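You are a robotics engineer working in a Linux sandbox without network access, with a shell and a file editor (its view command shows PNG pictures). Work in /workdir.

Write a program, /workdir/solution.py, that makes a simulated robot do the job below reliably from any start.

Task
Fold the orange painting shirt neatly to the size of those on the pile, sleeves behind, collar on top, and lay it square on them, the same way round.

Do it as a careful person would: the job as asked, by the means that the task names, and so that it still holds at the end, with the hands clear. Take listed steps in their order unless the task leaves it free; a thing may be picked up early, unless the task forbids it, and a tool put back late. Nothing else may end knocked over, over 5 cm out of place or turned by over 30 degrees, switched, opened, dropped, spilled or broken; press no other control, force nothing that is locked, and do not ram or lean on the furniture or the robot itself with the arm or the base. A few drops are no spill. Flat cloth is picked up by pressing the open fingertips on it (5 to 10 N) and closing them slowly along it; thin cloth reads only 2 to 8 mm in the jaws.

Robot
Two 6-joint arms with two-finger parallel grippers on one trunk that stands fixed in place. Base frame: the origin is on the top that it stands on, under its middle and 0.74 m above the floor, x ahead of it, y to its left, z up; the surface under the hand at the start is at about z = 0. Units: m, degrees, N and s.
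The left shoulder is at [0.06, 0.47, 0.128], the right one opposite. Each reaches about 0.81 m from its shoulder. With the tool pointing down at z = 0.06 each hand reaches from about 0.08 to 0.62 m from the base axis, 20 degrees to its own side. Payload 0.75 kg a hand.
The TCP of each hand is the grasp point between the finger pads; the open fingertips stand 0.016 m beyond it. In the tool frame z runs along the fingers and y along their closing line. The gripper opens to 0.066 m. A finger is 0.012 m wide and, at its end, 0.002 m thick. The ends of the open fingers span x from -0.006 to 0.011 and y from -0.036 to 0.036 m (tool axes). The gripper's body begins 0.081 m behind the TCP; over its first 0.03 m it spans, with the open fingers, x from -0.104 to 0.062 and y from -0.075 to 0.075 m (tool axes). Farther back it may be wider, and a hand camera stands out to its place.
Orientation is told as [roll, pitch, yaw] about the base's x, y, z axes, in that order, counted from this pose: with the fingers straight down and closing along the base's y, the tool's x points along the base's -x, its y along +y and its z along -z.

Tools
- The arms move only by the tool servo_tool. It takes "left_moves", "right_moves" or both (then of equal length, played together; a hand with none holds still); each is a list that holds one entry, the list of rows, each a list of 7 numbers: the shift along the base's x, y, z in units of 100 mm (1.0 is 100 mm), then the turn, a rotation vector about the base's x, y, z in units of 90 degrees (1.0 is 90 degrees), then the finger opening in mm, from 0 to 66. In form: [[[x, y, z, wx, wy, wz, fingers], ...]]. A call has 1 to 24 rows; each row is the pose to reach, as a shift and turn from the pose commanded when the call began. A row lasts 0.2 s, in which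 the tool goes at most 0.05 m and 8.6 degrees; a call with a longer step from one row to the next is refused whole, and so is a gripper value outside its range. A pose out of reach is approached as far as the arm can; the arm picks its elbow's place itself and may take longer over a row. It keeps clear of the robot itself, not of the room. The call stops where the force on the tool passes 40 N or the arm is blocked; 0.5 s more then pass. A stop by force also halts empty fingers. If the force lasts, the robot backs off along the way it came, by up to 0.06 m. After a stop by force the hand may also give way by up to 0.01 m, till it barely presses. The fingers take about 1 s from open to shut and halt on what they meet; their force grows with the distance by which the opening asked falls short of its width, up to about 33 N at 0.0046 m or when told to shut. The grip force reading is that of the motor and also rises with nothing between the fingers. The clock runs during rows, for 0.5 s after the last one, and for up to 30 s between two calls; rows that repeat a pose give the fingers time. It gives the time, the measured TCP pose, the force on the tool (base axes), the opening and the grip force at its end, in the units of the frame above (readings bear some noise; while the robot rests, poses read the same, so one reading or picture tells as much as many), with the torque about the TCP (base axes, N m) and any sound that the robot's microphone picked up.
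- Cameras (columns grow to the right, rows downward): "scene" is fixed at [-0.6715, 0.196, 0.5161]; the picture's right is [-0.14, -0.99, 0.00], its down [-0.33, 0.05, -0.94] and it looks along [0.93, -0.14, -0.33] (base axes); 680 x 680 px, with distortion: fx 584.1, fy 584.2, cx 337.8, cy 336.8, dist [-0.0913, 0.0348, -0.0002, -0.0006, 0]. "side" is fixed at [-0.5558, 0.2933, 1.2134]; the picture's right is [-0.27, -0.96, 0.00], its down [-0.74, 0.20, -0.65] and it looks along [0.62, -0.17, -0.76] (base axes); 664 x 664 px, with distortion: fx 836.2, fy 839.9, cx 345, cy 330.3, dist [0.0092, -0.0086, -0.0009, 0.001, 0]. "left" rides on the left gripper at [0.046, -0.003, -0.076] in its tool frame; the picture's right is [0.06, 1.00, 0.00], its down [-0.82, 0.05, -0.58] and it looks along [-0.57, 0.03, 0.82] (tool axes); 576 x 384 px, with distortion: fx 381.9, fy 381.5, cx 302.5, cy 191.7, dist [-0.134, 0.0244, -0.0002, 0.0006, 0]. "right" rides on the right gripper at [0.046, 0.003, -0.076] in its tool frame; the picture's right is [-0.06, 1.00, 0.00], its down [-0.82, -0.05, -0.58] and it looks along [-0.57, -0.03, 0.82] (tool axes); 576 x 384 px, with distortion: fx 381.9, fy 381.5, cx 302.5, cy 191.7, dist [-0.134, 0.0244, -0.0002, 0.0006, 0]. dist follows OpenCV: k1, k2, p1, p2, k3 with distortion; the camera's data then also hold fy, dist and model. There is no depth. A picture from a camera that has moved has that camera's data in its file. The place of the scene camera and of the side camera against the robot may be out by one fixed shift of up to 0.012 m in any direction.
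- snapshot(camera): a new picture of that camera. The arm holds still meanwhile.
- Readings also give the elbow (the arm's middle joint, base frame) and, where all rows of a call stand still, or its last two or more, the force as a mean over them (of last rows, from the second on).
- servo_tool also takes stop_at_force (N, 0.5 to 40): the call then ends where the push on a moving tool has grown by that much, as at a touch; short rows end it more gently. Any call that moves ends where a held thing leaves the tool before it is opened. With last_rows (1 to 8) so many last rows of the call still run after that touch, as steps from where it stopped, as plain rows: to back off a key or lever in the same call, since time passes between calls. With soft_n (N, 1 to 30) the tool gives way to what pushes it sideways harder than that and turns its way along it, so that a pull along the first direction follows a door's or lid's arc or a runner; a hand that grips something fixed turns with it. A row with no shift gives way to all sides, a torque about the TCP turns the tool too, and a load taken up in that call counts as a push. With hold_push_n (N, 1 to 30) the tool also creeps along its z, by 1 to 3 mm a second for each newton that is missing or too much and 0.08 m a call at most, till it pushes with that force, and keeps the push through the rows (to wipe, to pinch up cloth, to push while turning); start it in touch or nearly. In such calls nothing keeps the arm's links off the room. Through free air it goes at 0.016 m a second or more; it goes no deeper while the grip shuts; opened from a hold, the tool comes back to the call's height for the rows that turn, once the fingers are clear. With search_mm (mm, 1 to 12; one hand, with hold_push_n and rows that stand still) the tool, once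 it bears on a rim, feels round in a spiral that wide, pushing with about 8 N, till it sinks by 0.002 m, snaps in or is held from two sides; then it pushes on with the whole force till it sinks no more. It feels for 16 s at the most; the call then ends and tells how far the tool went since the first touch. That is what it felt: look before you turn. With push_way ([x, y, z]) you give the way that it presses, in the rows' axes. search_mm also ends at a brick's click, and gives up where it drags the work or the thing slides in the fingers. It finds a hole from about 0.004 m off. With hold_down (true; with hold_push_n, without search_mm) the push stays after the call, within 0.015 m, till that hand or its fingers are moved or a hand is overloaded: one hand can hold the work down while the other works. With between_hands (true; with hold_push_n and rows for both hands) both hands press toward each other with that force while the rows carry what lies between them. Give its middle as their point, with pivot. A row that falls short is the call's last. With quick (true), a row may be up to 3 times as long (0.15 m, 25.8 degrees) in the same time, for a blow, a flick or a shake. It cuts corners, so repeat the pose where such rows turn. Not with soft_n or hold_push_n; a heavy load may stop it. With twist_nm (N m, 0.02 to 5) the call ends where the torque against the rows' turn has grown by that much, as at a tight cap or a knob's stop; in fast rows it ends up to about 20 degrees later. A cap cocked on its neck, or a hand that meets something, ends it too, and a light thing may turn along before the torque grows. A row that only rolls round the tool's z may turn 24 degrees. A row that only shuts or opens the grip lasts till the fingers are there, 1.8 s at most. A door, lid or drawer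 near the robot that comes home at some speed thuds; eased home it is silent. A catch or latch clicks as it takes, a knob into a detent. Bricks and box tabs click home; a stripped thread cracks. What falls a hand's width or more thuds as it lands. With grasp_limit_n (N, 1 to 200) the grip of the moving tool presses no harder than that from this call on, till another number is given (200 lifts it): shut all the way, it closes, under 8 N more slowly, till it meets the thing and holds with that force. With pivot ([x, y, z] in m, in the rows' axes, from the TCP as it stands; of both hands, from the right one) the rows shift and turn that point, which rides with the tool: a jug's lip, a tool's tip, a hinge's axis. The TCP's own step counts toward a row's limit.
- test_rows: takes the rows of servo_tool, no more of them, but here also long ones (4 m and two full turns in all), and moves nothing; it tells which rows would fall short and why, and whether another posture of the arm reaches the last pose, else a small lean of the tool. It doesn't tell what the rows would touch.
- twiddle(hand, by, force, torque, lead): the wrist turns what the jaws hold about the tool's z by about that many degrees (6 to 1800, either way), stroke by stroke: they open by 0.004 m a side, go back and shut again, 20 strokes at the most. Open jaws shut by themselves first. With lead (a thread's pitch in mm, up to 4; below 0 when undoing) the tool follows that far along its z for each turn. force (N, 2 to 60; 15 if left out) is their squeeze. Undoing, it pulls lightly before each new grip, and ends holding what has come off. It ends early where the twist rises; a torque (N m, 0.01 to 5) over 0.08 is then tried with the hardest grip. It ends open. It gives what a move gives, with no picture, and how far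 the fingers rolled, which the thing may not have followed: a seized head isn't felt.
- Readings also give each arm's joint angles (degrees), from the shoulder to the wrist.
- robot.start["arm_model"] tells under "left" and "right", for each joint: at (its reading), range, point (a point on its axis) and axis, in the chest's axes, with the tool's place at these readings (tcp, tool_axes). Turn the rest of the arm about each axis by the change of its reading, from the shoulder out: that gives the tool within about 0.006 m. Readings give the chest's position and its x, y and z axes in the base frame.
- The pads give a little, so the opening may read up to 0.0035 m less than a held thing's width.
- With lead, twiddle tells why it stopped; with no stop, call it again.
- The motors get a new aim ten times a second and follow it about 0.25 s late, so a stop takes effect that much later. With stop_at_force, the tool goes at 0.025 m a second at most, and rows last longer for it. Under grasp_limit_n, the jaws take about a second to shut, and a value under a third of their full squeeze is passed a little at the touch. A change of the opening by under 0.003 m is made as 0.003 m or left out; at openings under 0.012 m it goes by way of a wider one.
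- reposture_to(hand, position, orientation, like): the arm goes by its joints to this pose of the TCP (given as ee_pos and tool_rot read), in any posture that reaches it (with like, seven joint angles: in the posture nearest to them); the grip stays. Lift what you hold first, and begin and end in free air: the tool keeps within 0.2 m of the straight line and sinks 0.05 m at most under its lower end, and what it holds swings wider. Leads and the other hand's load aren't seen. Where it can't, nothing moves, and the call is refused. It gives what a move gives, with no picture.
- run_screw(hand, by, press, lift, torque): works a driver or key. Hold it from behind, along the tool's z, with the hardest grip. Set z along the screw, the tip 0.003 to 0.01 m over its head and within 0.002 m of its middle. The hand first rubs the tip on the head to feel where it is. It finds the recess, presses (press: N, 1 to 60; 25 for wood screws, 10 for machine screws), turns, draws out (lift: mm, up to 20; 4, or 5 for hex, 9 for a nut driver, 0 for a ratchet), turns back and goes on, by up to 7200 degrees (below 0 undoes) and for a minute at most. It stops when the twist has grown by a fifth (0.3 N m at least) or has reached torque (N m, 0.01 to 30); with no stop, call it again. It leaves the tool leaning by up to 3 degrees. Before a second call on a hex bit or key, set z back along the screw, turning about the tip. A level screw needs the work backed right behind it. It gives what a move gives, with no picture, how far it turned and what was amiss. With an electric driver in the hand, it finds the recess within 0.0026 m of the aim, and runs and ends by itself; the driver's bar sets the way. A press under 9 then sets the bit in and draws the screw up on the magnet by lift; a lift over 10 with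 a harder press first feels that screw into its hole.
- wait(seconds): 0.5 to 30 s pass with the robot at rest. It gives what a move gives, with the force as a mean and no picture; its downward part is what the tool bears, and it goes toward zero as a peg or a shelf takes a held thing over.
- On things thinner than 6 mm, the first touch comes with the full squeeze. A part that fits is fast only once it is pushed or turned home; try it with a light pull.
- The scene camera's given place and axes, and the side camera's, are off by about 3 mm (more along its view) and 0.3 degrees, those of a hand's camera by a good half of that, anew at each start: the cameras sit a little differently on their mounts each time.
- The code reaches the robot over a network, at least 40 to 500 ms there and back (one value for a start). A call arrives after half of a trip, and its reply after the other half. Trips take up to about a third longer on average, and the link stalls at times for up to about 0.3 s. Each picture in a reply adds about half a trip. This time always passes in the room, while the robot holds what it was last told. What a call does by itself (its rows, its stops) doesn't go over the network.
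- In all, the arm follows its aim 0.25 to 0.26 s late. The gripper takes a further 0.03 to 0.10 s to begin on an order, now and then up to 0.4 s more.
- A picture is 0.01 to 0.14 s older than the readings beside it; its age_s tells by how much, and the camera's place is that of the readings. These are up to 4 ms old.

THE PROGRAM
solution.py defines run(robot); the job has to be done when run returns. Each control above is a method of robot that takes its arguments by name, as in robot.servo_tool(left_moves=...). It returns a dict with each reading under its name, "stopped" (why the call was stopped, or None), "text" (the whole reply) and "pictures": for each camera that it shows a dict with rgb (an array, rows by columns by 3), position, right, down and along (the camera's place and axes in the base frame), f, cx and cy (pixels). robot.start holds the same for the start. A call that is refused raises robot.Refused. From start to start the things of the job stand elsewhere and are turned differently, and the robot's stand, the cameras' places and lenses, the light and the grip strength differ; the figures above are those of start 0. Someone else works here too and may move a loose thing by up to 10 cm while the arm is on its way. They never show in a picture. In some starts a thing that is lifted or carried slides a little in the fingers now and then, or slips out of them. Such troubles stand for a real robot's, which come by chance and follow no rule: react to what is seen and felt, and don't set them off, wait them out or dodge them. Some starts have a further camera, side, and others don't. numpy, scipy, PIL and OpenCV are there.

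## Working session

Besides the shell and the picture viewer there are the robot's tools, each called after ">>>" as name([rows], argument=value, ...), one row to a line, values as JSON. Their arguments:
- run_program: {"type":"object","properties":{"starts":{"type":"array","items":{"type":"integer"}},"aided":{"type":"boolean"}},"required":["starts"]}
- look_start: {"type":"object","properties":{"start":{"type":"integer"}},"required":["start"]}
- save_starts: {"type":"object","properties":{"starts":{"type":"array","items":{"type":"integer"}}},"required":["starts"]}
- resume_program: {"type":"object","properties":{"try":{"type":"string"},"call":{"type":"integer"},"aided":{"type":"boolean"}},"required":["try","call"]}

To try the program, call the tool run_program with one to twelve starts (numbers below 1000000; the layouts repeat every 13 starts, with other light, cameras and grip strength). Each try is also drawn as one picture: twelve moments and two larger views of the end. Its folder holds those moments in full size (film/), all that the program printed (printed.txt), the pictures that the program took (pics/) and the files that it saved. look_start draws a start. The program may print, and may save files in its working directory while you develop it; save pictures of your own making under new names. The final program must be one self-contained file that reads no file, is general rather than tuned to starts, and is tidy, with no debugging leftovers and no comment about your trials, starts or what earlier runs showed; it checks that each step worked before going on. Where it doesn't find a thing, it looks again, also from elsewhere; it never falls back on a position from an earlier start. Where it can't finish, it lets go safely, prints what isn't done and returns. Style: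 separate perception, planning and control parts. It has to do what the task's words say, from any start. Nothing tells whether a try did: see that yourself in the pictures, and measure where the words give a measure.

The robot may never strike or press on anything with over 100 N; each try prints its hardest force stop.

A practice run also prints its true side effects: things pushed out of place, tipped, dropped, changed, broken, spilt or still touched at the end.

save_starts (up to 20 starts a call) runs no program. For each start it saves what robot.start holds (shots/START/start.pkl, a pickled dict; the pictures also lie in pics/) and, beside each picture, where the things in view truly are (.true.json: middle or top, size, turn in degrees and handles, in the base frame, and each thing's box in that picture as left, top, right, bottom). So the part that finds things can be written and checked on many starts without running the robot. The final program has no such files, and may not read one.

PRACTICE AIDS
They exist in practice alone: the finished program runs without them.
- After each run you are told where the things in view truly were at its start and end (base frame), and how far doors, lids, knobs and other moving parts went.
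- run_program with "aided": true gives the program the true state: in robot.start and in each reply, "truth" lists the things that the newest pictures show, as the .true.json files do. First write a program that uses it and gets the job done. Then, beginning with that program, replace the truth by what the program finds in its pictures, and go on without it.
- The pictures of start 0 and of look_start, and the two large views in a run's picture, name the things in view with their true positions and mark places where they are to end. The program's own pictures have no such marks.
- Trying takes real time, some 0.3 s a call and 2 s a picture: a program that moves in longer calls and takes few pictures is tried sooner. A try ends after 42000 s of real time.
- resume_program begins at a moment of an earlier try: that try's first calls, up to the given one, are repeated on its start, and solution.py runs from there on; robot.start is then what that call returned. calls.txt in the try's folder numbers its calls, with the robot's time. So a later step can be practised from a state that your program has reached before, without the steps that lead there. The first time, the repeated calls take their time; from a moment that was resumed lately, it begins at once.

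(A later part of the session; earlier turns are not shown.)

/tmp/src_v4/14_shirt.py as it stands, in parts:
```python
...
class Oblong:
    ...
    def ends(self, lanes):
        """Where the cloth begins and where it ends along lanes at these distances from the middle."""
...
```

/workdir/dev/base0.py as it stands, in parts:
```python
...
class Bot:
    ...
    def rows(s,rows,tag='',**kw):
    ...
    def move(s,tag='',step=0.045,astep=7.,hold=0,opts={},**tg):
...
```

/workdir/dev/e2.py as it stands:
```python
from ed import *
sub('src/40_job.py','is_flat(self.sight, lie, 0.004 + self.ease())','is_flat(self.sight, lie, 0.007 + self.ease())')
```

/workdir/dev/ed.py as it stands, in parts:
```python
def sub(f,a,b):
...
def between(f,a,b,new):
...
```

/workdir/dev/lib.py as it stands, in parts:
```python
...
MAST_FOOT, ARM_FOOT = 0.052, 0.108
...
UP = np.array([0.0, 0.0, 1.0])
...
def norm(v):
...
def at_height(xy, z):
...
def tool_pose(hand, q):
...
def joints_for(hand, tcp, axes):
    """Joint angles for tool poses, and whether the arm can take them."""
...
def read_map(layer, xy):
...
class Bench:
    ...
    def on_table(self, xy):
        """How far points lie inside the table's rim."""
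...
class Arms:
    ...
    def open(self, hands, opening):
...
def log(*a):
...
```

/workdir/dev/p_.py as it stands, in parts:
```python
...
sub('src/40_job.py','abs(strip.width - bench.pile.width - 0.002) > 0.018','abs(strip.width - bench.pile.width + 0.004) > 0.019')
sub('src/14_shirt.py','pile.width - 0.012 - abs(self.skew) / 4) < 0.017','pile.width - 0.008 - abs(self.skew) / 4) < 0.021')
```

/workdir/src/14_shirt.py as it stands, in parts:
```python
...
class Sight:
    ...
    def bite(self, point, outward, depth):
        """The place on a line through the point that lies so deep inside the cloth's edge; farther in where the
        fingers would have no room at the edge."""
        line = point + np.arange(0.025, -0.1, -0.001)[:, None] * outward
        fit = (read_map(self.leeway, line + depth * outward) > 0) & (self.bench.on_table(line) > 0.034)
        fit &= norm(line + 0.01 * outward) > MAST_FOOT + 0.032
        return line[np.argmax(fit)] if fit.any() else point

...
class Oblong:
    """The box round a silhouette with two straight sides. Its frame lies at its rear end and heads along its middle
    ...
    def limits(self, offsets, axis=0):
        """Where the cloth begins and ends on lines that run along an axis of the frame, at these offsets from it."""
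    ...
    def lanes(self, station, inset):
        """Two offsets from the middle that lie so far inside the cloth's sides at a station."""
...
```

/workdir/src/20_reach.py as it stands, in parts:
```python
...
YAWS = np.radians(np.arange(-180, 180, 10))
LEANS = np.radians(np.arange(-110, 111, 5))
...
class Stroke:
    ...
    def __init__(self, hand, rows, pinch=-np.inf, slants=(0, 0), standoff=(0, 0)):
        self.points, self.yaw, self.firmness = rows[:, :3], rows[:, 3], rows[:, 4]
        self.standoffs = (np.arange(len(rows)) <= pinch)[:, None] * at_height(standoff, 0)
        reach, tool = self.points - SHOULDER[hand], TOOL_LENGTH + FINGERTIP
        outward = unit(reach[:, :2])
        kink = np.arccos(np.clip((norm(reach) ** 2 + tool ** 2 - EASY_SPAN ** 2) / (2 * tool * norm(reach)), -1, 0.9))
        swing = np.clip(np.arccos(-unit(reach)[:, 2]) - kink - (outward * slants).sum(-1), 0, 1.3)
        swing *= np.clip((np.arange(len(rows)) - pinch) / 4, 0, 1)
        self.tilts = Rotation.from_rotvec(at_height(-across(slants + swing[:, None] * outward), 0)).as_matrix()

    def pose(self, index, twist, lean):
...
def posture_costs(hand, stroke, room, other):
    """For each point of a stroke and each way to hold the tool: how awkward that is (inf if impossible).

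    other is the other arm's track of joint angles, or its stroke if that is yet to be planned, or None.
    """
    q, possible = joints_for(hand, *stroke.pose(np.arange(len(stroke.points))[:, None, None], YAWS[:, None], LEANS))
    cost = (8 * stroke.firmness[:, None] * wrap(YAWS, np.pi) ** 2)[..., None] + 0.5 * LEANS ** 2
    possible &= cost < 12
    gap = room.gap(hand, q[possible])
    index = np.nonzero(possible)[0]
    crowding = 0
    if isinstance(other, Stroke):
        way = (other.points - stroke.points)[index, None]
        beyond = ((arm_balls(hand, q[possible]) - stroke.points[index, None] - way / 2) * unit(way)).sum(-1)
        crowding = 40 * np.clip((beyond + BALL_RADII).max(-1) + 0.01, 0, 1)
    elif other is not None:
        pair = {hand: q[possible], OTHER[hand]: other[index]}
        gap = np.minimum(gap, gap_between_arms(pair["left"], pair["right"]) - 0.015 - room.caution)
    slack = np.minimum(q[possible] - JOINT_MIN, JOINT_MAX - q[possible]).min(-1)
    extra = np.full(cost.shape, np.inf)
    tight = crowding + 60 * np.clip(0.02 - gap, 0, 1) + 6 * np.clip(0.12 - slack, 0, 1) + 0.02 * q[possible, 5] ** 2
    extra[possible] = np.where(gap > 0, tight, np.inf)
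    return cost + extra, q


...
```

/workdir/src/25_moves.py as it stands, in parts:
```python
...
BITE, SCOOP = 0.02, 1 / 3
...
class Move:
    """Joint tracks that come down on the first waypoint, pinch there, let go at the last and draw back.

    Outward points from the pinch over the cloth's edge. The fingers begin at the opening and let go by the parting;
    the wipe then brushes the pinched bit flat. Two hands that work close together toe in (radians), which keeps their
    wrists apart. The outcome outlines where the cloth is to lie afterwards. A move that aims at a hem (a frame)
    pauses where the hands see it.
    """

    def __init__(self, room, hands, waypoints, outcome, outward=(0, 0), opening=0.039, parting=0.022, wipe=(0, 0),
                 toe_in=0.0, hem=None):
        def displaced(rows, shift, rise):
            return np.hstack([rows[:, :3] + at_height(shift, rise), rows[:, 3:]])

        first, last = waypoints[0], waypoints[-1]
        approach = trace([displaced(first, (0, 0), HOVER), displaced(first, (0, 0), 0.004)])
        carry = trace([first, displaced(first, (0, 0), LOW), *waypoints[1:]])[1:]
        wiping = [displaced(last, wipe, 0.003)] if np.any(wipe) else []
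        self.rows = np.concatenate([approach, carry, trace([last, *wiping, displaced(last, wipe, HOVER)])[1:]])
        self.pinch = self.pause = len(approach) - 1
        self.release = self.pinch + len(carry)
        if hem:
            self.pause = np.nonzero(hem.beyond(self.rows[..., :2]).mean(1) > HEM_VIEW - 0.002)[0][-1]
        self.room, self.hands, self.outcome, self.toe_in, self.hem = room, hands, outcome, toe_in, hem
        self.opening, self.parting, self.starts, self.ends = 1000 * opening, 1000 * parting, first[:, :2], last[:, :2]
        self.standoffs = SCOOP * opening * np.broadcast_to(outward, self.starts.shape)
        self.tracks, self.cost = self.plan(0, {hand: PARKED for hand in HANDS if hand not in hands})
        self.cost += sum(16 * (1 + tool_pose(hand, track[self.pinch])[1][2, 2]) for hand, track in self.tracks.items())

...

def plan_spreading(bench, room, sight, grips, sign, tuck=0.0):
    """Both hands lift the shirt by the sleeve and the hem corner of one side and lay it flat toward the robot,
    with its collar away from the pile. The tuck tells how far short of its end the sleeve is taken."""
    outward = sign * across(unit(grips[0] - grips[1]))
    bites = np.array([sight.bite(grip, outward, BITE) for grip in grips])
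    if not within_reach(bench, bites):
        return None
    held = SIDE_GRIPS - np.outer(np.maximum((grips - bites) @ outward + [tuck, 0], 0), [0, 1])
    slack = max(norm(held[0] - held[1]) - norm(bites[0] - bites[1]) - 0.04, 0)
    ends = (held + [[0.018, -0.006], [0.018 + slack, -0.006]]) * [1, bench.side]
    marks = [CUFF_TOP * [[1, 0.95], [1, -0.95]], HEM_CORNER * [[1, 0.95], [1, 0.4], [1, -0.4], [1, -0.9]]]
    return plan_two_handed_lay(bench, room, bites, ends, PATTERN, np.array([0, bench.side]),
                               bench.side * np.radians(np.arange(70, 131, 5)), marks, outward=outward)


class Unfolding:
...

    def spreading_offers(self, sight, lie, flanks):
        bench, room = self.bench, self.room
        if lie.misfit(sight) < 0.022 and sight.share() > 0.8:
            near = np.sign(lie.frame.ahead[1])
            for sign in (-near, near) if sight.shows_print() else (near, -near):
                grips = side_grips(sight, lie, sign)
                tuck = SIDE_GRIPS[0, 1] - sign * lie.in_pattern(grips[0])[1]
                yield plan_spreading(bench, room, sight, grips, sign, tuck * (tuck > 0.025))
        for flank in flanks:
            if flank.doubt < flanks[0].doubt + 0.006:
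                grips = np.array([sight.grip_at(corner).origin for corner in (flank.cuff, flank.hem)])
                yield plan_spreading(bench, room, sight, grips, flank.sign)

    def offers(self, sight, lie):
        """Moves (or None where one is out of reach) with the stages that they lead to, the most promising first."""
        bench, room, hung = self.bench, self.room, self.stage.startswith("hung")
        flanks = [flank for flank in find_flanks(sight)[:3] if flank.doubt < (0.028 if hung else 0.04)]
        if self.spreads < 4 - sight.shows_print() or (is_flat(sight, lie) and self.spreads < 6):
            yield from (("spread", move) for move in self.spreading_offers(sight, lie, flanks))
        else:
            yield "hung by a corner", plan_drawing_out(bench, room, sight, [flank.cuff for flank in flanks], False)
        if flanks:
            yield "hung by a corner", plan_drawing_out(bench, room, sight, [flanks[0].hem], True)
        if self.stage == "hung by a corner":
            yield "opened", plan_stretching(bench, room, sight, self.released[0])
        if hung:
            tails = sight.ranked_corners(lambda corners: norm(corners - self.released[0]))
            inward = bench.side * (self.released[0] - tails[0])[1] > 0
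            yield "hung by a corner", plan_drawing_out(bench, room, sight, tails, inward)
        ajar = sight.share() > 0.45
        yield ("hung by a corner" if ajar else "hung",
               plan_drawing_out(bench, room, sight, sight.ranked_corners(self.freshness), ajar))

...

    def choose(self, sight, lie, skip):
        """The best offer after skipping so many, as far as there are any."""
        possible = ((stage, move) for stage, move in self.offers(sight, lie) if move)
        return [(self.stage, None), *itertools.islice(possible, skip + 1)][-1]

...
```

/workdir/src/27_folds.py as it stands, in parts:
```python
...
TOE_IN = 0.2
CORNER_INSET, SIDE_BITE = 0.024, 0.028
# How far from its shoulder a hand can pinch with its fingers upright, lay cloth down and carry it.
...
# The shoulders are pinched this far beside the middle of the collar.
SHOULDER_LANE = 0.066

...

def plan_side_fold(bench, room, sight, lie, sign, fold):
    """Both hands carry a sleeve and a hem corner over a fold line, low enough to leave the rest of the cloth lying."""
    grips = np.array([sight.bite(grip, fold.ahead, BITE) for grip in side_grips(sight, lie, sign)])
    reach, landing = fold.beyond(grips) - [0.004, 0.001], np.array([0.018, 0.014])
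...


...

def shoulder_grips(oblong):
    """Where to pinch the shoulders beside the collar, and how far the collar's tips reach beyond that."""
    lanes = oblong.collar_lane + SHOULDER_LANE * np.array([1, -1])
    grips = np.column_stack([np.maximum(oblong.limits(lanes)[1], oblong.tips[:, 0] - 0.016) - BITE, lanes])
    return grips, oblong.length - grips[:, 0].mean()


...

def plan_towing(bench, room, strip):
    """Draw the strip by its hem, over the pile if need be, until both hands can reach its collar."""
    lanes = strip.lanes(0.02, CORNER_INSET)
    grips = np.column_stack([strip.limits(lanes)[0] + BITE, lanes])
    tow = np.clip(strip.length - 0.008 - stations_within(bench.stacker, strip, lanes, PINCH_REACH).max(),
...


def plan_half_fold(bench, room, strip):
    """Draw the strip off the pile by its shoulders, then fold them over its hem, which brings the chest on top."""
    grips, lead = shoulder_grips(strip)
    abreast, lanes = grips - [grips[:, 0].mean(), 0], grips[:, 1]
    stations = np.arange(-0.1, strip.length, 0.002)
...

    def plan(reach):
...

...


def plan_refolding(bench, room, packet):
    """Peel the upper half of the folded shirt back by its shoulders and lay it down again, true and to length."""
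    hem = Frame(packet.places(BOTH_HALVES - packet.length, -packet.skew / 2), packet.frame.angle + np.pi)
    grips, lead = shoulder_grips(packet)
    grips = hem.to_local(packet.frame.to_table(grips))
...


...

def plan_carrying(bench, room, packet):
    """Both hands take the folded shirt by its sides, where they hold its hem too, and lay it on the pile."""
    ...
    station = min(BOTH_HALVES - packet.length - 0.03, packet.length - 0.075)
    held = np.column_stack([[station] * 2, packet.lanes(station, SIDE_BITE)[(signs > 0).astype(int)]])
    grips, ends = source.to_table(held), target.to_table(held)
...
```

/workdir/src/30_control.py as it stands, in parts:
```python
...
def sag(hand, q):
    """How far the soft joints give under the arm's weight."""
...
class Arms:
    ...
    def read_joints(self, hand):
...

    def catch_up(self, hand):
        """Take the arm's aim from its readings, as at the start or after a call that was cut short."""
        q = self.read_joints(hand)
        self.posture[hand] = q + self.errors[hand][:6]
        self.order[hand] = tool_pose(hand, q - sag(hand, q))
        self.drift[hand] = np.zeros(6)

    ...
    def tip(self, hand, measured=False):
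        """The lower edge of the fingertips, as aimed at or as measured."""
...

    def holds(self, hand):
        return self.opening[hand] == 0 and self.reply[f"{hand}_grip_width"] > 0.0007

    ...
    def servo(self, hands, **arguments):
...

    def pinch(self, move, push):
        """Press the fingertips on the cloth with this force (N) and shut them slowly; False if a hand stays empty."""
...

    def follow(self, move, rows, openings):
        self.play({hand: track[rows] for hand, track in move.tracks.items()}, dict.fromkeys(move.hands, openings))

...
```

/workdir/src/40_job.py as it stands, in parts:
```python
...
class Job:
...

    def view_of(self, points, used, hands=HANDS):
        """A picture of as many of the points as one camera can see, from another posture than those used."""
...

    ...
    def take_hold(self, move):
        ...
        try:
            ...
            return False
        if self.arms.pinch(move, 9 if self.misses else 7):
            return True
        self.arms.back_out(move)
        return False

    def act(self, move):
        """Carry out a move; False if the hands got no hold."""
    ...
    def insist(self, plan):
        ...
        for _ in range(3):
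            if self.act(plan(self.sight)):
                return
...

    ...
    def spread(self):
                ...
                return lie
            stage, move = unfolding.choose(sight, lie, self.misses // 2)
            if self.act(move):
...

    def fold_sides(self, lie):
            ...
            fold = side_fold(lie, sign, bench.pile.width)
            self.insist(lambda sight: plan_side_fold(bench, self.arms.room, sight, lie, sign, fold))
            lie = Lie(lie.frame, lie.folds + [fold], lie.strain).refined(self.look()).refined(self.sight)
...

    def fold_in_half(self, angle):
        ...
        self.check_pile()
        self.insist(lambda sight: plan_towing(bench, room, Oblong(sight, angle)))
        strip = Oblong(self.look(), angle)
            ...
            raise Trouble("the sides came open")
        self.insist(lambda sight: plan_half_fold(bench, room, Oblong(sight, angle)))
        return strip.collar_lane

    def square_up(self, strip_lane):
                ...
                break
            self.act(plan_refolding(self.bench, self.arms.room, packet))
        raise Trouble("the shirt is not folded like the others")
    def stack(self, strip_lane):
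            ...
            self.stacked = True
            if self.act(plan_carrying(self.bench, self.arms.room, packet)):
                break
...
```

```bash
cd /workdir/dev; cat > e1.py <<'EOF'
from ed import *
# A, D
sub('src/14_shirt.py','''        fit = (read_map(self.leeway, line + depth * outward) > 0) & (self.bench.on_table(line) > 0.034)
        fit &= norm(line + 0.01 * outward) > MAST_FOOT + 0.032''','''        fit = (read_map(self.depth, line + depth * outward) > 0) & (self.bench.on_table(line) > 0.014 + depth)
        fit &= norm(line + 0.01 * outward) > MAST_FOOT + 0.019 + depth''')
# C
sub('src/20_reach.py','''        self.points, self.yaw, self.firmness = rows[:, :3], rows[:, 3], rows[:, 4]
''','''        self.points, self.yaw, self.firmness, self.pinch = rows[:, :3], rows[:, 3], rows[:, 4], pinch
''')
sub('src/20_reach.py','''    q, possible = joints_for(hand, *stroke.pose(np.arange(len(stroke.points))[:, None, None], YAWS[:, None], LEANS))
''','''    tcp, axes = stroke.pose(np.arange(len(stroke.points))[:, None, None], YAWS[:, None], LEANS)
    q, possible = joints_for(hand, tcp, axes)
    if stroke.pinch >= 0:
        pressed = tcp[stroke.pinch] - stroke.standoffs[0] - 0.008 * UP
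        possible[stroke.pinch] &= joints_for(hand, pressed, axes[stroke.pinch])[1]
''')
# B
sub('src/30_control.py','''    def catch_up(self, hand):
        """Take the arm's aim from its readings, as at the start or after a call that was cut short."""
        q = self.read_joints(hand)
        self.posture[hand] = q + self.errors[hand][:6]
        self.order[hand] = tool_pose(hand, q - sag(hand, q))''','''    def catch_up(self, hand, sagged=True):
        """Take the arm's aim from its readings, as at the start or after a call that was cut short."""
        q = self.read_joints(hand)
        self.posture[hand] = q + self.errors[hand][:6]
        self.order[hand] = tool_pose(hand, q - sagged * sag(hand, q))''')
sub('src/30_control.py','''    def holds(self, hand):
        return self.opening[hand] == 0 and self.reply[f"{hand}_grip_width"] > 0.0007''','''    def holds(self, hand, thickness=0.0007):
        return self.opening[hand] == 0 and self.reply[f"{hand}_grip_width"] > thickness''')
between('src/30_control.py','    def pinch(self, move, push):','    def follow(self','''    def press(self, move, push, shares):
        """Press the fingertips on the cloth with this force (N) while they shut, row by row, by these shares."""
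        starts = {hand: self.tip(hand, True) for hand in move.hands}
        sweeps = {hand: at_height(spot - self.tip(hand)[:2], 0) for hand, spot in zip(move.hands, move.starts)}
        moves = {f"{hand}_moves": [[[*(10 * share * sweep).tolist(), 0, 0, 0, (1 - share) * move.opening]
                                    for share in shares]] for hand, sweep in sweeps.items()}
        self.opening.update(dict.fromkeys(move.hands, 0.0))
        self.servo(move.hands, **moves, hold_push_n=push, push_way=[0, 0, -1])
        for hand, sweep in sweeps.items():
            tcp, axes = self.order[hand]
            self.order[hand] = tcp + sweep + ((self.tip(hand, True) - starts[hand])[2] - 0.001) * UP, axes
            tcp, axes = tool_pose(hand, self.posture[hand])
            self.posture[hand] = joints_for(hand, tcp + sweep, axes)[0]

    def pinch(self, move, push):
        """Shut the fingers slowly on the cloth; if they are stopped on the way, they go on from there."""
        for shares in ([0] * 7 + [0.16, 0.32, 0.48, 0.64, 1], [1, 1]):
            with contextlib.suppress(Trouble):
                return self.press(move, push, shares)
            for hand in move.hands:
                self.catch_up(hand, sagged=not self.reply["stopped"])

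''')
# E, H: depth of the bite and least thickness
sub('src/25_moves.py','''    wrists apart. The outcome outlines where the cloth is to lie afterwards. A move that aims at a hem (a frame)
    pauses where the hands see it.
''','''    wrists apart. What they pinch has to be at least of that thickness. The outcome outlines where the cloth is to lie
    afterwards. A move that aims at a hem (a frame) pauses where the hands see it.
''')
sub('src/25_moves.py','''                 toe_in=0.0, hem=None):''','''                 toe_in=0.0, thickness=0.0017, hem=None):''')
sub('src/25_moves.py','''        self.standoffs = SCOOP * opening * np.broadcast_to(outward, self.starts.shape)
''','''        self.standoffs, self.thickness = SCOOP * opening * np.broadcast_to(outward, self.starts.shape), thickness
''')
sub('src/25_moves.py','''def plan_spreading(bench, room, sight, grips, sign, tuck=0.0):''','''def plan_spreading(bench, room, sight, bite, grips, sign, tuck=0.0):''')
sub('src/25_moves.py','''sight.bite(grip, outward, BITE)''','''sight.bite(grip, outward, bite)''')
sub('src/25_moves.py','''    def spreading_offers(self, sight, lie, flanks):''','''    def spreading_offers(self, sight, bite, lie, flanks):''')
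sub('src/25_moves.py','''plan_spreading(bench, room, sight, grips, sign, tuck *''','''plan_spreading(bench, room, sight, bite, grips, sign, tuck *''')
sub('src/25_moves.py','''plan_spreading(bench, room, sight, grips, flank.sign)''','''plan_spreading(bench, room, sight, bite, grips, flank.sign)''')
sub('src/25_moves.py','''    def offers(self, sight, lie):''','''    def offers(self, sight, bite, lie):''')
sub('src/25_moves.py','''self.spreading_offers(sight, lie, flanks))''','''self.spreading_offers(sight, bite, lie, flanks))''')
sub('src/25_moves.py','''    def choose(self, sight, lie, skip):''','''    def choose(self, sight, bite, lie, skip):''')
sub('src/25_moves.py','''in self.offers(sight, lie) if move)''','''in self.offers(sight, bite, lie) if move)''')
f='src/27_folds.py'
sub(f,'CORNER_INSET, SIDE_BITE = 0.024, 0.028','CORNER_INSET, TAPER = 0.024, 0.01')
sub(f,'SHOULDER_LANE = 0.066','SHOULDER_LANE = 0.068')
sub(f,'def plan_side_fold(bench, room, sight, lie, sign, fold):','def plan_side_fold(bench, room, sight, bite, lie, sign, fold):')
sub(f,'sight.bite(grip, fold.ahead, BITE)','sight.bite(grip, fold.ahead, bite)')
sub(f,'def shoulder_grips(oblong):','def shoulder_grips(oblong, bite):')
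sub(f,'oblong.tips[:, 0] - 0.016) - BITE','oblong.tips[:, 0] - 0.016) - bite')
sub(f,'def plan_towing(bench, room, strip):','def plan_towing(bench, room, strip, bite):')
sub(f,'strip.limits(lanes)[0] + BITE','strip.limits(lanes)[0] + bite')
sub(f,'def plan_half_fold(bench, room, strip):','def plan_half_fold(bench, room, strip, bite):')
sub(f,'shoulder_grips(strip)','shoulder_grips(strip, bite)')
sub(f,'def plan_refolding(bench, room, packet):','def plan_refolding(bench, room, packet, bite):')
sub(f,'shoulder_grips(packet)','shoulder_grips(packet, bite)')
sub(f,'def plan_carrying(bench, room, packet):','def plan_carrying(bench, room, packet, bite):')
sub(f,'packet.lanes(station, SIDE_BITE)','packet.lanes(station, bite + TAPER)')
f='src/40_job.py'
sub(f,'''    def view_of(self''','''    def bite(self):
        """How far inside its edge the cloth is pinched: farther after a miss."""
        return BITE + 0.005 * min(self.misses, 2)

    def view_of(self''')
sub(f,'''        if self.arms.pinch(move, 9 if self.misses else 7):
            return True''','''        self.arms.pinch(move, 9 if self.misses else 7)
        if all(self.arms.holds(hand, move.thickness * 0.88 ** self.misses) for hand in move.hands):
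            return True''')
sub(f,'''            if self.act(plan(self.sight)):''','''            if self.act(plan(self.sight, self.bite())):''')
sub(f,'unfolding.choose(sight, lie,','unfolding.choose(sight, self.bite(), lie,')
sub(f,'lambda sight: plan_side_fold(bench, self.arms.room, sight, lie','lambda sight, bite: plan_side_fold(bench, self.arms.room, sight, bite, lie')
sub(f,'lambda sight: plan_towing(bench, room, Oblong(sight, angle))','lambda sight, bite: plan_towing(bench, room, Oblong(sight, angle), bite)')
sub(f,'lambda sight: plan_half_fold(bench, room, Oblong(sight, angle))','lambda sight, bite: plan_half_fold(bench, room, Oblong(sight, angle), bite)')
sub(f,'plan_refolding(self.bench, self.arms.room, packet)','plan_refolding(self.bench, self.arms.room, packet, self.bite())')
sub(f,'plan_carrying(self.bench, self.arms.room, packet)','plan_carrying(self.bench, self.arms.room, packet, self.bite())')
EOF
python3 e1.py; ./py seq.py 21 8 200 61 57 64
```

```text
(no output)
```

View /workdir/dev/v/a.png

```text
The path /workdir/dev/v/a.png does not exist. Please provide a valid path.
```

```bash
cd /workdir; ls -la v/a.png; grep -c "bite" src/*.py; cat dev/seq.py
```

```text
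-rw-r--r-- 1 agent agent 3192916 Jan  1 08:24 v/a.png
src/00_geometry.py:0
src/10_seeing.py:0
src/12_bench.py:0
src/14_shirt.py:1
src/20_reach.py:0
src/25_moves.py:13
src/27_folds.py:12
src/30_control.py:0
src/40_job.py:8
import sys,glob,cv2,numpy as np
sys.path.insert(0,'/workdir/dev')
from mont import mont
run=int(sys.argv[1]); cols=int(sys.argv[2]); w=int(sys.argv[3]); out=[]
for k in sys.argv[4:]:
    fs=sorted(glob.glob(f'/workdir/runs/{run:03d}_start{k}/m*.jpg'))
    if fs: out.append(mont([cv2.imread(f) for f in fs],cols,w,[k+':'+f.split('/')[-1][1:-4] for f in fs]))
cv2.imwrite('/workdir/v/a.png',np.vstack(out))
```

View /workdir/v/a.png

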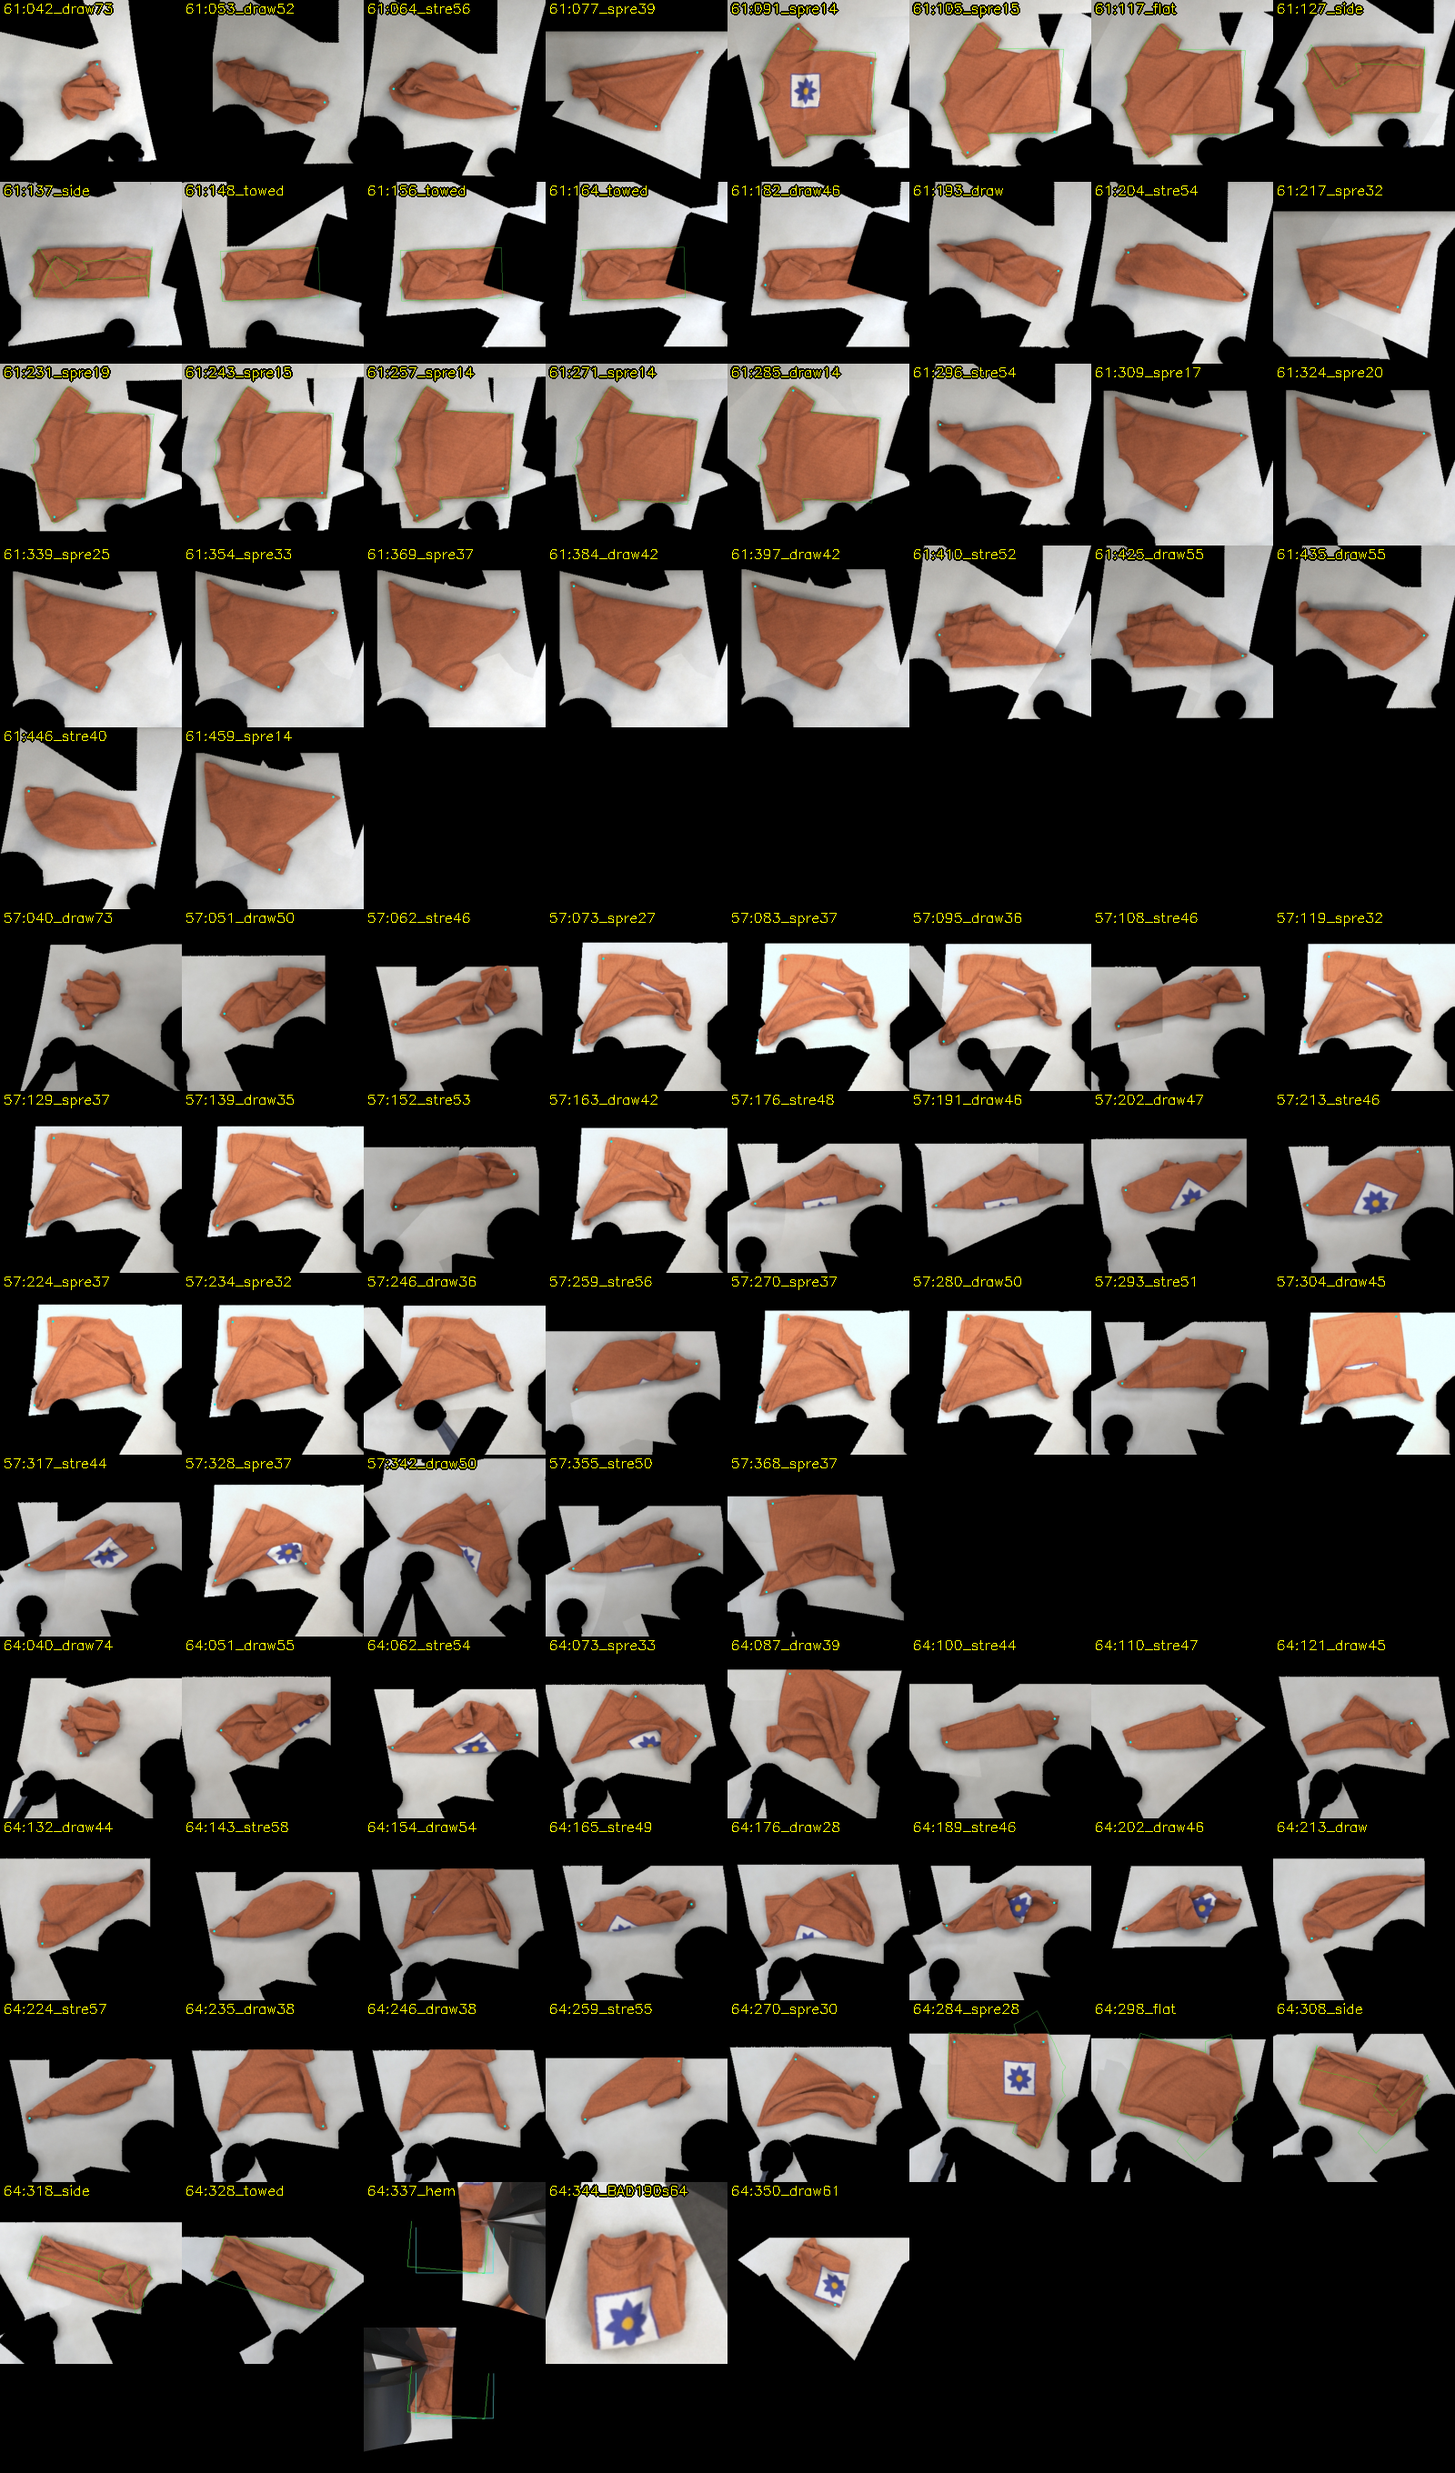

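```bash
cd /workdir/dev; cat > t10.py <<'EOF'
import re,sys,glob,numpy as np,ast
for f in sorted(glob.glob(f'/workdir/runs/{int(sys.argv[1]):03d}_*/log.txt')):
    last=None
    for l in open(f):
        if ' view ' in l and ' C ' in l:
            m=re.match(r'#(\d+) view \w+ (\[\[.*?\]\]) (\[.*?\]) (\S+) (\S+) C (\[\[.*\]\])',l); last=[np.array(ast.literal_eval(m.group(i))) for i in(2,3,5,6)]
        if l.startswith('BENCH'):
            m=re.search(r'\[\s*(\S+)\s+(\S+)\s*\] (\S+)',l); pc=np.array([float(m.group(1)),float(m.group(2))]); pa=np.radians(float(m.group(3)))
        if l.startswith(('PACKET','TOP')):
            if l[0]=='P':
                m=re.search(r'\[\s*(\S+)\s+(\S+)\s*\] (\S+) L (\S+) W (\S+)',l); o=np.array([float(m.group(1)),float(m.group(2))]); a=np.radians(float(m.group(3))); s=f'L {m.group(4)} W {m.group(5)}'
            else: a=pa; o=pc-.1145*np.array([np.cos(a),np.sin(a)]); s='on pile        '
            R=np.array([[np.cos(a),-np.sin(a)],[np.sin(a),np.cos(a)]]); loc=lambda P:(np.c_[(np.atleast_2d(P)[:,:2]-o)@R,np.atleast_2d(P)[:,2]]*1e3).round().astype(int)
            C=loc(last[3]); C=C[np.argsort(C[:,0])]
            print(f.split('start')[1][:-8],s,'neck',loc(last[1])[0],'corners',*C,'top',last[2],'neck-rear',loc(last[1])[0,0]-C[:2,0].mean())
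EOF
python3 t10.py 21
```

```text
52 L 0.210 W 0.190 neck [206  12   5] corners [  0 -87  19] [ 8 98 16] [199 -80  14] [206  88   2] top 0.04 neck-rear 202.0
52 L 0.210 W 0.193 neck [201   2   2] corners [ -1 -86  15] [ 9 98 18] [195 -88  11] [207  81   8] top 0.04 neck-rear 197.0
52 on pile         neck [207  12  43] corners [ -9 -49  49] [ 12 116   7] [186 -85  47] [198  91  45] top 0.089 neck-rear 205.5
53 L 0.218 W 0.187 neck [212  21   8] corners [  4 -78  22] [ 6 99 17] [196 -77   4] [203  99   6] top 0.041 neck-rear 207.0
53 on pile         neck [212  26  43] corners [ 11 -76  64] [ 25 107  55] [196 -72  43] [209  91  66] top 0.083 neck-rear 194.0
54 L 0.218 W 0.181 neck [211   6   4] corners [ 4 97 16] [ 20 -85  37] [192  87   2] [208 -73  16] top 0.046 neck-rear 199.0
54 on pile         neck [218   7  43] corners [ 9 91 64] [ 29 -92  73] [193  85  53] [220 -70  63] top 0.084 neck-rear 199.0
55 L 0.216 W 0.194 neck [212  -7   4] corners [   1 -102   13] [ 1 93 23] [202 -88  29] [202  81  17] top 0.041 neck-rear 211.0
55 on pile         neck [196  -2  43] corners [-29 -24  39] [ -8 137  10] [186 -90  58] [207  78  45] top 0.087 neck-rear 214.5
56 L 0.251 W 0.185 neck [228  25   2] corners [-1 84  7] [  7 -92  10] [218 106   5] [232 -56  12] top 0.04 neck-rear 225.0
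56 L 0.208 W 0.189 neck [198  -4   5] corners [ 1 90 21] [ 11 -96   9] [191  89  16] [207 -84  18] top 0.043 neck-rear 192.0
58 L 0.218 W 0.191 neck [212 -11   5] corners [ 2 97  7] [ 19 -96  14] [200  87   2] [203 -85  13] top 0.048 neck-rear 201.5
58 on pile         neck [222 -13  43] corners [17 90 48] [ 24 -98  61] [206  84  48] [213 -86  58] top 0.088 neck-rear 201.5
59 L 0.214 W 0.197 neck [211   2   2] corners [ -4 -99  12] [ 7 98 27] [203 -85  15] [203  78  24] top 0.042 neck-rear 209.5
59 on pile         neck [202   3  43] corners [10 92 64] [  20 -109   54] [198  85  43] [203 -67  53] top 0.093 neck-rear 187.0
62 L 0.218 W 0.187 neck [204  -2   5] corners [ 0 94 21] [  3 -90   5] [202 -83  28] [202  83  17] top 0.039 neck-rear 202.5
62 on pile         neck [210  -4  43] corners [  7 -89  57] [ 18 101  64] [204 -85  63] [213  79  55] top 0.081 neck-rear 197.5
63 L 0.222 W 0.190 neck [216 -11   2] corners [ 5 94 20] [  7 -91  18] [ 169 -126    7] [195  90   3] top 0.039 neck-rear 210.0
64 L 0.190 W 0.181 neck [183  15  16] corners [-27  82  17] [ 11 -87  13] [ 165 -106    9] [175  87   6] top 0.054 neck-rear 191.0
```

```bash
cd /workdir/dev; cat > t11.py <<'EOF'
import re,sys,glob,numpy as np,ast
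for run in sys.argv[1:]:
  for f in sorted(glob.glob(f'/workdir/runs/{int(run):03d}_*/log.txt')):
    last=None; hem=None
    for l in open(f):
        if ' view ' in l and ' C ' in l:
            m=re.match(r'#(\d+) view \w+ (\[\[.*?\]\]) (\[.*?\]) (\S+) (\S+) C (\[\[.*\]\])',l); last=[np.array(ast.literal_eval(m.group(i))) for i in(2,3,5,6)]
        if l.startswith('MOVE half'): tips={}; st=np.array(ast.literal_eval(l[l.index('from')+5:l.index(' to ')])); neck0=last[1]
        if l.startswith('HEM'): hem=last[0][:2].mean(0); ends=[]; H=l.strip()[:32]
        m=re.match(r'#\d+ t=\S+ r=\S+ (\w) n=\d+ tip \[(.*?)\]',l)
        if m and hem is not None and len(ends)<2: ends.append(np.array(m.group(2).split(),float))
        if l.startswith('PACKET') and hem is not None:
            m=re.search(r'\[\s*(\S+)\s+(\S+)\s*\] (\S+) L (\S+) W (\S+)',l); o=np.array([float(m.group(1)),float(m.group(2))]); a=np.radians(float(m.group(3))); u=np.array([np.cos(a),np.sin(a)])
            s=lambda p: round((p[:2]-o)@u*1e3)
            print(run,f.split('start')[1][:-8],'L',m.group(4),'hem pause',s(hem),'after',s(last[0][:2].mean(0)),'hands end',s(np.mean(ends,0))-30,'neck',s(last[1]),'neck-grip before',s(st.mean(0))-s(neck0),H); hem=None
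EOF
python3 t11.py 20 21
```

```text
21 52 L 0.210 hem pause 159 after 189 hands end 190 neck 206 neck-grip before 20 HEM [ 0.0258 -0.0027] -2.8 true 
21 52 L 0.210 hem pause 92 after 184 hands end 189 neck 201 neck-grip before 20 HEM None true [ 0.1133 -0.0392  
21 53 L 0.218 hem pause 170 after 194 hands end 198 neck 212 neck-grip before 15 HEM [ 0.0267 -0.0001] -2.8 true 
21 54 L 0.218 hem pause 163 after 179 hands end 204 neck 211 neck-grip before 21 HEM [ 0.0183 -0.0004] -1.4 true 
21 55 L 0.216 hem pause 163 after 180 hands end 189 neck 212 neck-grip before 23 HEM [ 0.0159 -0.0043] 1.0 true [
21 56 L 0.251 hem pause 132 after 161 hands end 205 neck 228 neck-grip before 23 HEM None true [0.0541 0.0032 0.0
21 56 L 0.208 hem pause 167 after 181 hands end 202 neck 198 neck-grip before 13 HEM [0.0399 0.0149] -4.3 true [ 
21 58 L 0.218 hem pause 172 after 190 hands end 192 neck 212 neck-grip before 19 HEM [ 0.0202 -0.007 ] -0.5 true 
21 59 L 0.214 hem pause 163 after 182 hands end 190 neck 211 neck-grip before 25 HEM [0.0283 0.0046] -1.7 true [ 
21 62 L 0.218 hem pause 169 after 186 hands end 188 neck 204 neck-grip before 21 HEM [0.0267 0.0202] -4.4 true [ 
21 63 L 0.222 hem pause 156 after 180 hands end 189 neck 216 neck-grip before 26 HEM [0.022 0.01 ] -1.3 true [ 0.
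21 64 L 0.190 hem pause 135 after 164 hands end 170 neck 183 neck-grip before 20 HEM [0.0072 0.0194] -5.0 true [0
```

```bash
cd /workdir; ls runs | cut -c1-3 | uniq -c | tail -8; grep -H "^PACKET\|^VAR\|^HEM\|MOVE half\|MOVE refo" runs/02[0]_*/log.txt runs/019_*/log.txt | sed 's#runs/##; s#_start#:#; s#/log.txt##; s/  */ /g' | cut -c1-260
```

```text
      1 014
      1 015
      1 016
     12 017
      1 018
      2 019
     12 020
     12 021
020:39:MOVE half_fold 1.91 26 from [[0.199, 0.13, 0.0], [0.31, 0.147, 0.0]] to [[0.239, -0.04, 0.02], [0.346, -0.006, 0.02]] (7,)
020:39:PACKET True True [0.288 0.174] -89.6 L 0.236 W 0.193 bulge 0.002 tips [ 0.2339 0.0558 0.2387 -0.0481] widths [0.195 0.195 0.175] flower [ 0.0665 -0.0039] ang 2.6 skew -0.004 stray 0.001 gap 0.007 [ 0.1788 0.0514 0.1632 -0.0425]
020:41:MOVE half_fold 1.98 26 from [[0.257, -0.137, 0.0], [0.146, -0.121, 0.0]] to [[0.275, 0.086, 0.02], [0.163, 0.089, 0.02]] (7,)
020:41:MOVE half_fold 2.2 26 from [[0.258, -0.142, 0.0], [0.146, -0.128, 0.0]] to [[0.272, 0.086, 0.02], [0.16, 0.087, 0.02]] (10,)
020:41:MOVE half_fold 2.85 26 from [[0.257, -0.141, 0.0], [0.145, -0.136, 0.0]] to [[0.269, 0.082, 0.02], [0.158, 0.089, 0.02]] (13,)
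020:42:MOVE half_fold 2.89 25 from [[0.163, 0.132, 0.0], [0.275, 0.13, 0.0]] to [[0.168, -0.14, 0.02], [0.28, -0.134, 0.02]] (7,)
020:42:MOVE half_fold 2.81 25 from [[0.167, 0.13, 0.0], [0.279, 0.135, 0.0]] to [[0.168, -0.135, 0.02], [0.28, -0.138, 0.02]] (10,)
020:42:MOVE half_fold 2.85 25 from [[0.167, 0.133, 0.0], [0.279, 0.138, 0.0]] to [[0.166, -0.133, 0.02], [0.278, -0.14, 0.02]] (13,)
020:42:PACKET True True [0.224 0.048] -88.9 L 0.209 W 0.183 bulge 0.002 tips [ 0.209 0.02 0.208 -0.02 ] widths [0.181 0.183 0.181] flower [ 0.0271 -0.0047] ang -4.8 skew -0.010 stray 0.016 gap 0.052 [ 0.2014 0.0326 0.1706 -0.0078]
020:45:MOVE half_fold 2.44 26 from [[0.256, -0.122, 0.0], [0.144, -0.124, 0.0]] to [[0.251, 0.102, 0.02], [0.139, 0.1, 0.02]] (7,)
020:45:PACKET True True [ 0.189 -0.101] 89.0 L 0.227 W 0.181 bulge 0.004 tips [ 0.221 0.044 0.233 -0.05 ] widths [0.177 0.183 0.165] flower [ 0.0596 -0.0014] ang -0.2 skew -0.004 stray 0.009 gap 0.034 [ 0.1792 0.06 0.1908 -0.0318]
020:45:PACKET True False [ 0.222 -0.12 ] 105.0 L 0.259 W 0.207 bulge 0.007 tips [ 0.2621 0.0277 0.2557 -0.0761] widths [0.151 0.212 0.166] flower [ 0.0892 -0.0138] ang -3.5 skew -0.046 stray 0.017 gap 0.021 [ 0.1037 -0.0467 0.1774 -0.0499]
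020:46:MOVE half_fold 2.97 26 from [[0.18, 0.126, 0.0], [0.292, 0.129, 0.0]] to [[0.193, -0.073, 0.02], [0.305, -0.06, 0.02]] (7,)
020:46:PACKET False False [0.208 0.123] -79.8 L 0.209 W 0.180 bulge 0.004 tips [ 0.21 0.062 0.208 -0.028] widths [0.182 0.18 0.174] flower [ 0.0341 -0.0103] ang 4.4 skew 0.036 stray 0.010 gap 0.047 [ 0.1862 0.0135 0.1869 -0.0445]
020:48:MOVE half_fold 3.15 26 from [[0.175, 0.122, 0.0], [0.287, 0.117, 0.0]] to [[0.181, -0.124, 0.02], [0.292, -0.113, 0.02]] (7,)
020:48:PACKET True False [0.252 0.075] -99.1 L 0.226 W 0.198 bulge 0.006 tips [ 0.222 0.068 0.23 -0.02 ] widths [0.185 0.199 0.207] flower [ 0.0564 -0.0022] ang 9.5 skew 0.052 stray 0.007 gap 0.026 [ 0.1854 0.0394 0.1768 -0.0339]
020:48:MOVE refolding 3.19 23 from [[0.299, -0.139, 0.0], [0.187, -0.129, 0.0]] to [[0.248, -0.148, 0.02], [0.142, -0.113, 0.02]] (7,)
020:48:PACKET True False [0.255 0.077] -99.9 L 0.231 W 0.200 bulge 0.004 tips [ 0.2193 0.0877 0.2425 -0.0137] widths [0.185 0.202 0.195] flower [ 0.0652 -0.0008] ang 12.9 skew 0.078 stray 0.000 gap 0.017 [ 0.1844 0.0402 0.1739 -0.0337]
020:49:MOVE half_fold 1.57 26 from [[0.142, 0.111, 0.0], [0.254, 0.123, 0.0]] to [[0.164, -0.072, 0.02], [0.275, -0.058, 0.02]] (7,)
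020:49:MOVE half_fold 1.3 27 from [[0.143, 0.107, 0.0], [0.255, 0.121, 0.0]] to [[0.161, -0.068, 0.02], [0.273, -0.06, 0.02]] (10,)
020:49:PACKET True False [0.217 0.129] -81.1 L 0.218 W 0.183 bulge 0.006 tips [ 0.217 0.02 0.219 -0.07 ] widths [0.184 0.183 0.176] flower [ 0.046 -0.0134] ang -1.4 skew -0.032 stray 0.004 gap 0.038 [ 0.1775 0.0411 0.1751 -0.0132]
020:49:MOVE refolding 3.22 22 from [[0.278, -0.063, 0.0], [0.168, -0.082, 0.0]] to [[0.307, -0.06, 0.02], [0.201, -0.095, 0.02]] (7,)
020:49:PACKET True False [0.222 0.117] -77.6 L 0.226 W 0.189 bulge 0.006 tips [ 0.2217 0.055 0.2293 -0.0487] widths [0.192 0.189 0.177] flower [ 0.056 -0.0094] ang 4.2 skew 0.024 stray 0.005 gap 0.017 [ 0.1814 0.0292 0.1753 -0.0217]
020:50:MOVE half_fold 2.71 26 from [[0.271, -0.127, 0.0], [0.159, -0.118, 0.0]] to [[0.284, 0.036, 0.02], [0.172, 0.045, 0.02]] (7,)
020:50:PACKET True True [ 0.204 -0.158] 83.1 L 0.214 W 0.179 bulge 0.009 tips [ 0.217 0.028 0.211 -0.022] widths [0.181 0.182 0.182] flower [0.0399 0.0019] ang -0.1 skew 0.014 stray 0.007 gap 0.042 [ 0.1638 -0.0062 0.1763 -0.0429]
020:50:PACKET False True [ 0.277 -0.179] 116.9 L 0.240 W 0.235 bulge 0.021 tips [ 0.235 0.02 0.244 -0.02 ] widths [0.178 0.246 0.214] flower [ 0.0875 -0.0192] ang 22.7 skew 0.008 stray 0.020 gap 0.060 [ 0.0044 -0.0391 0.1494 -0.0935]grep: runs/019_*/log.txt: No such file or directory
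```

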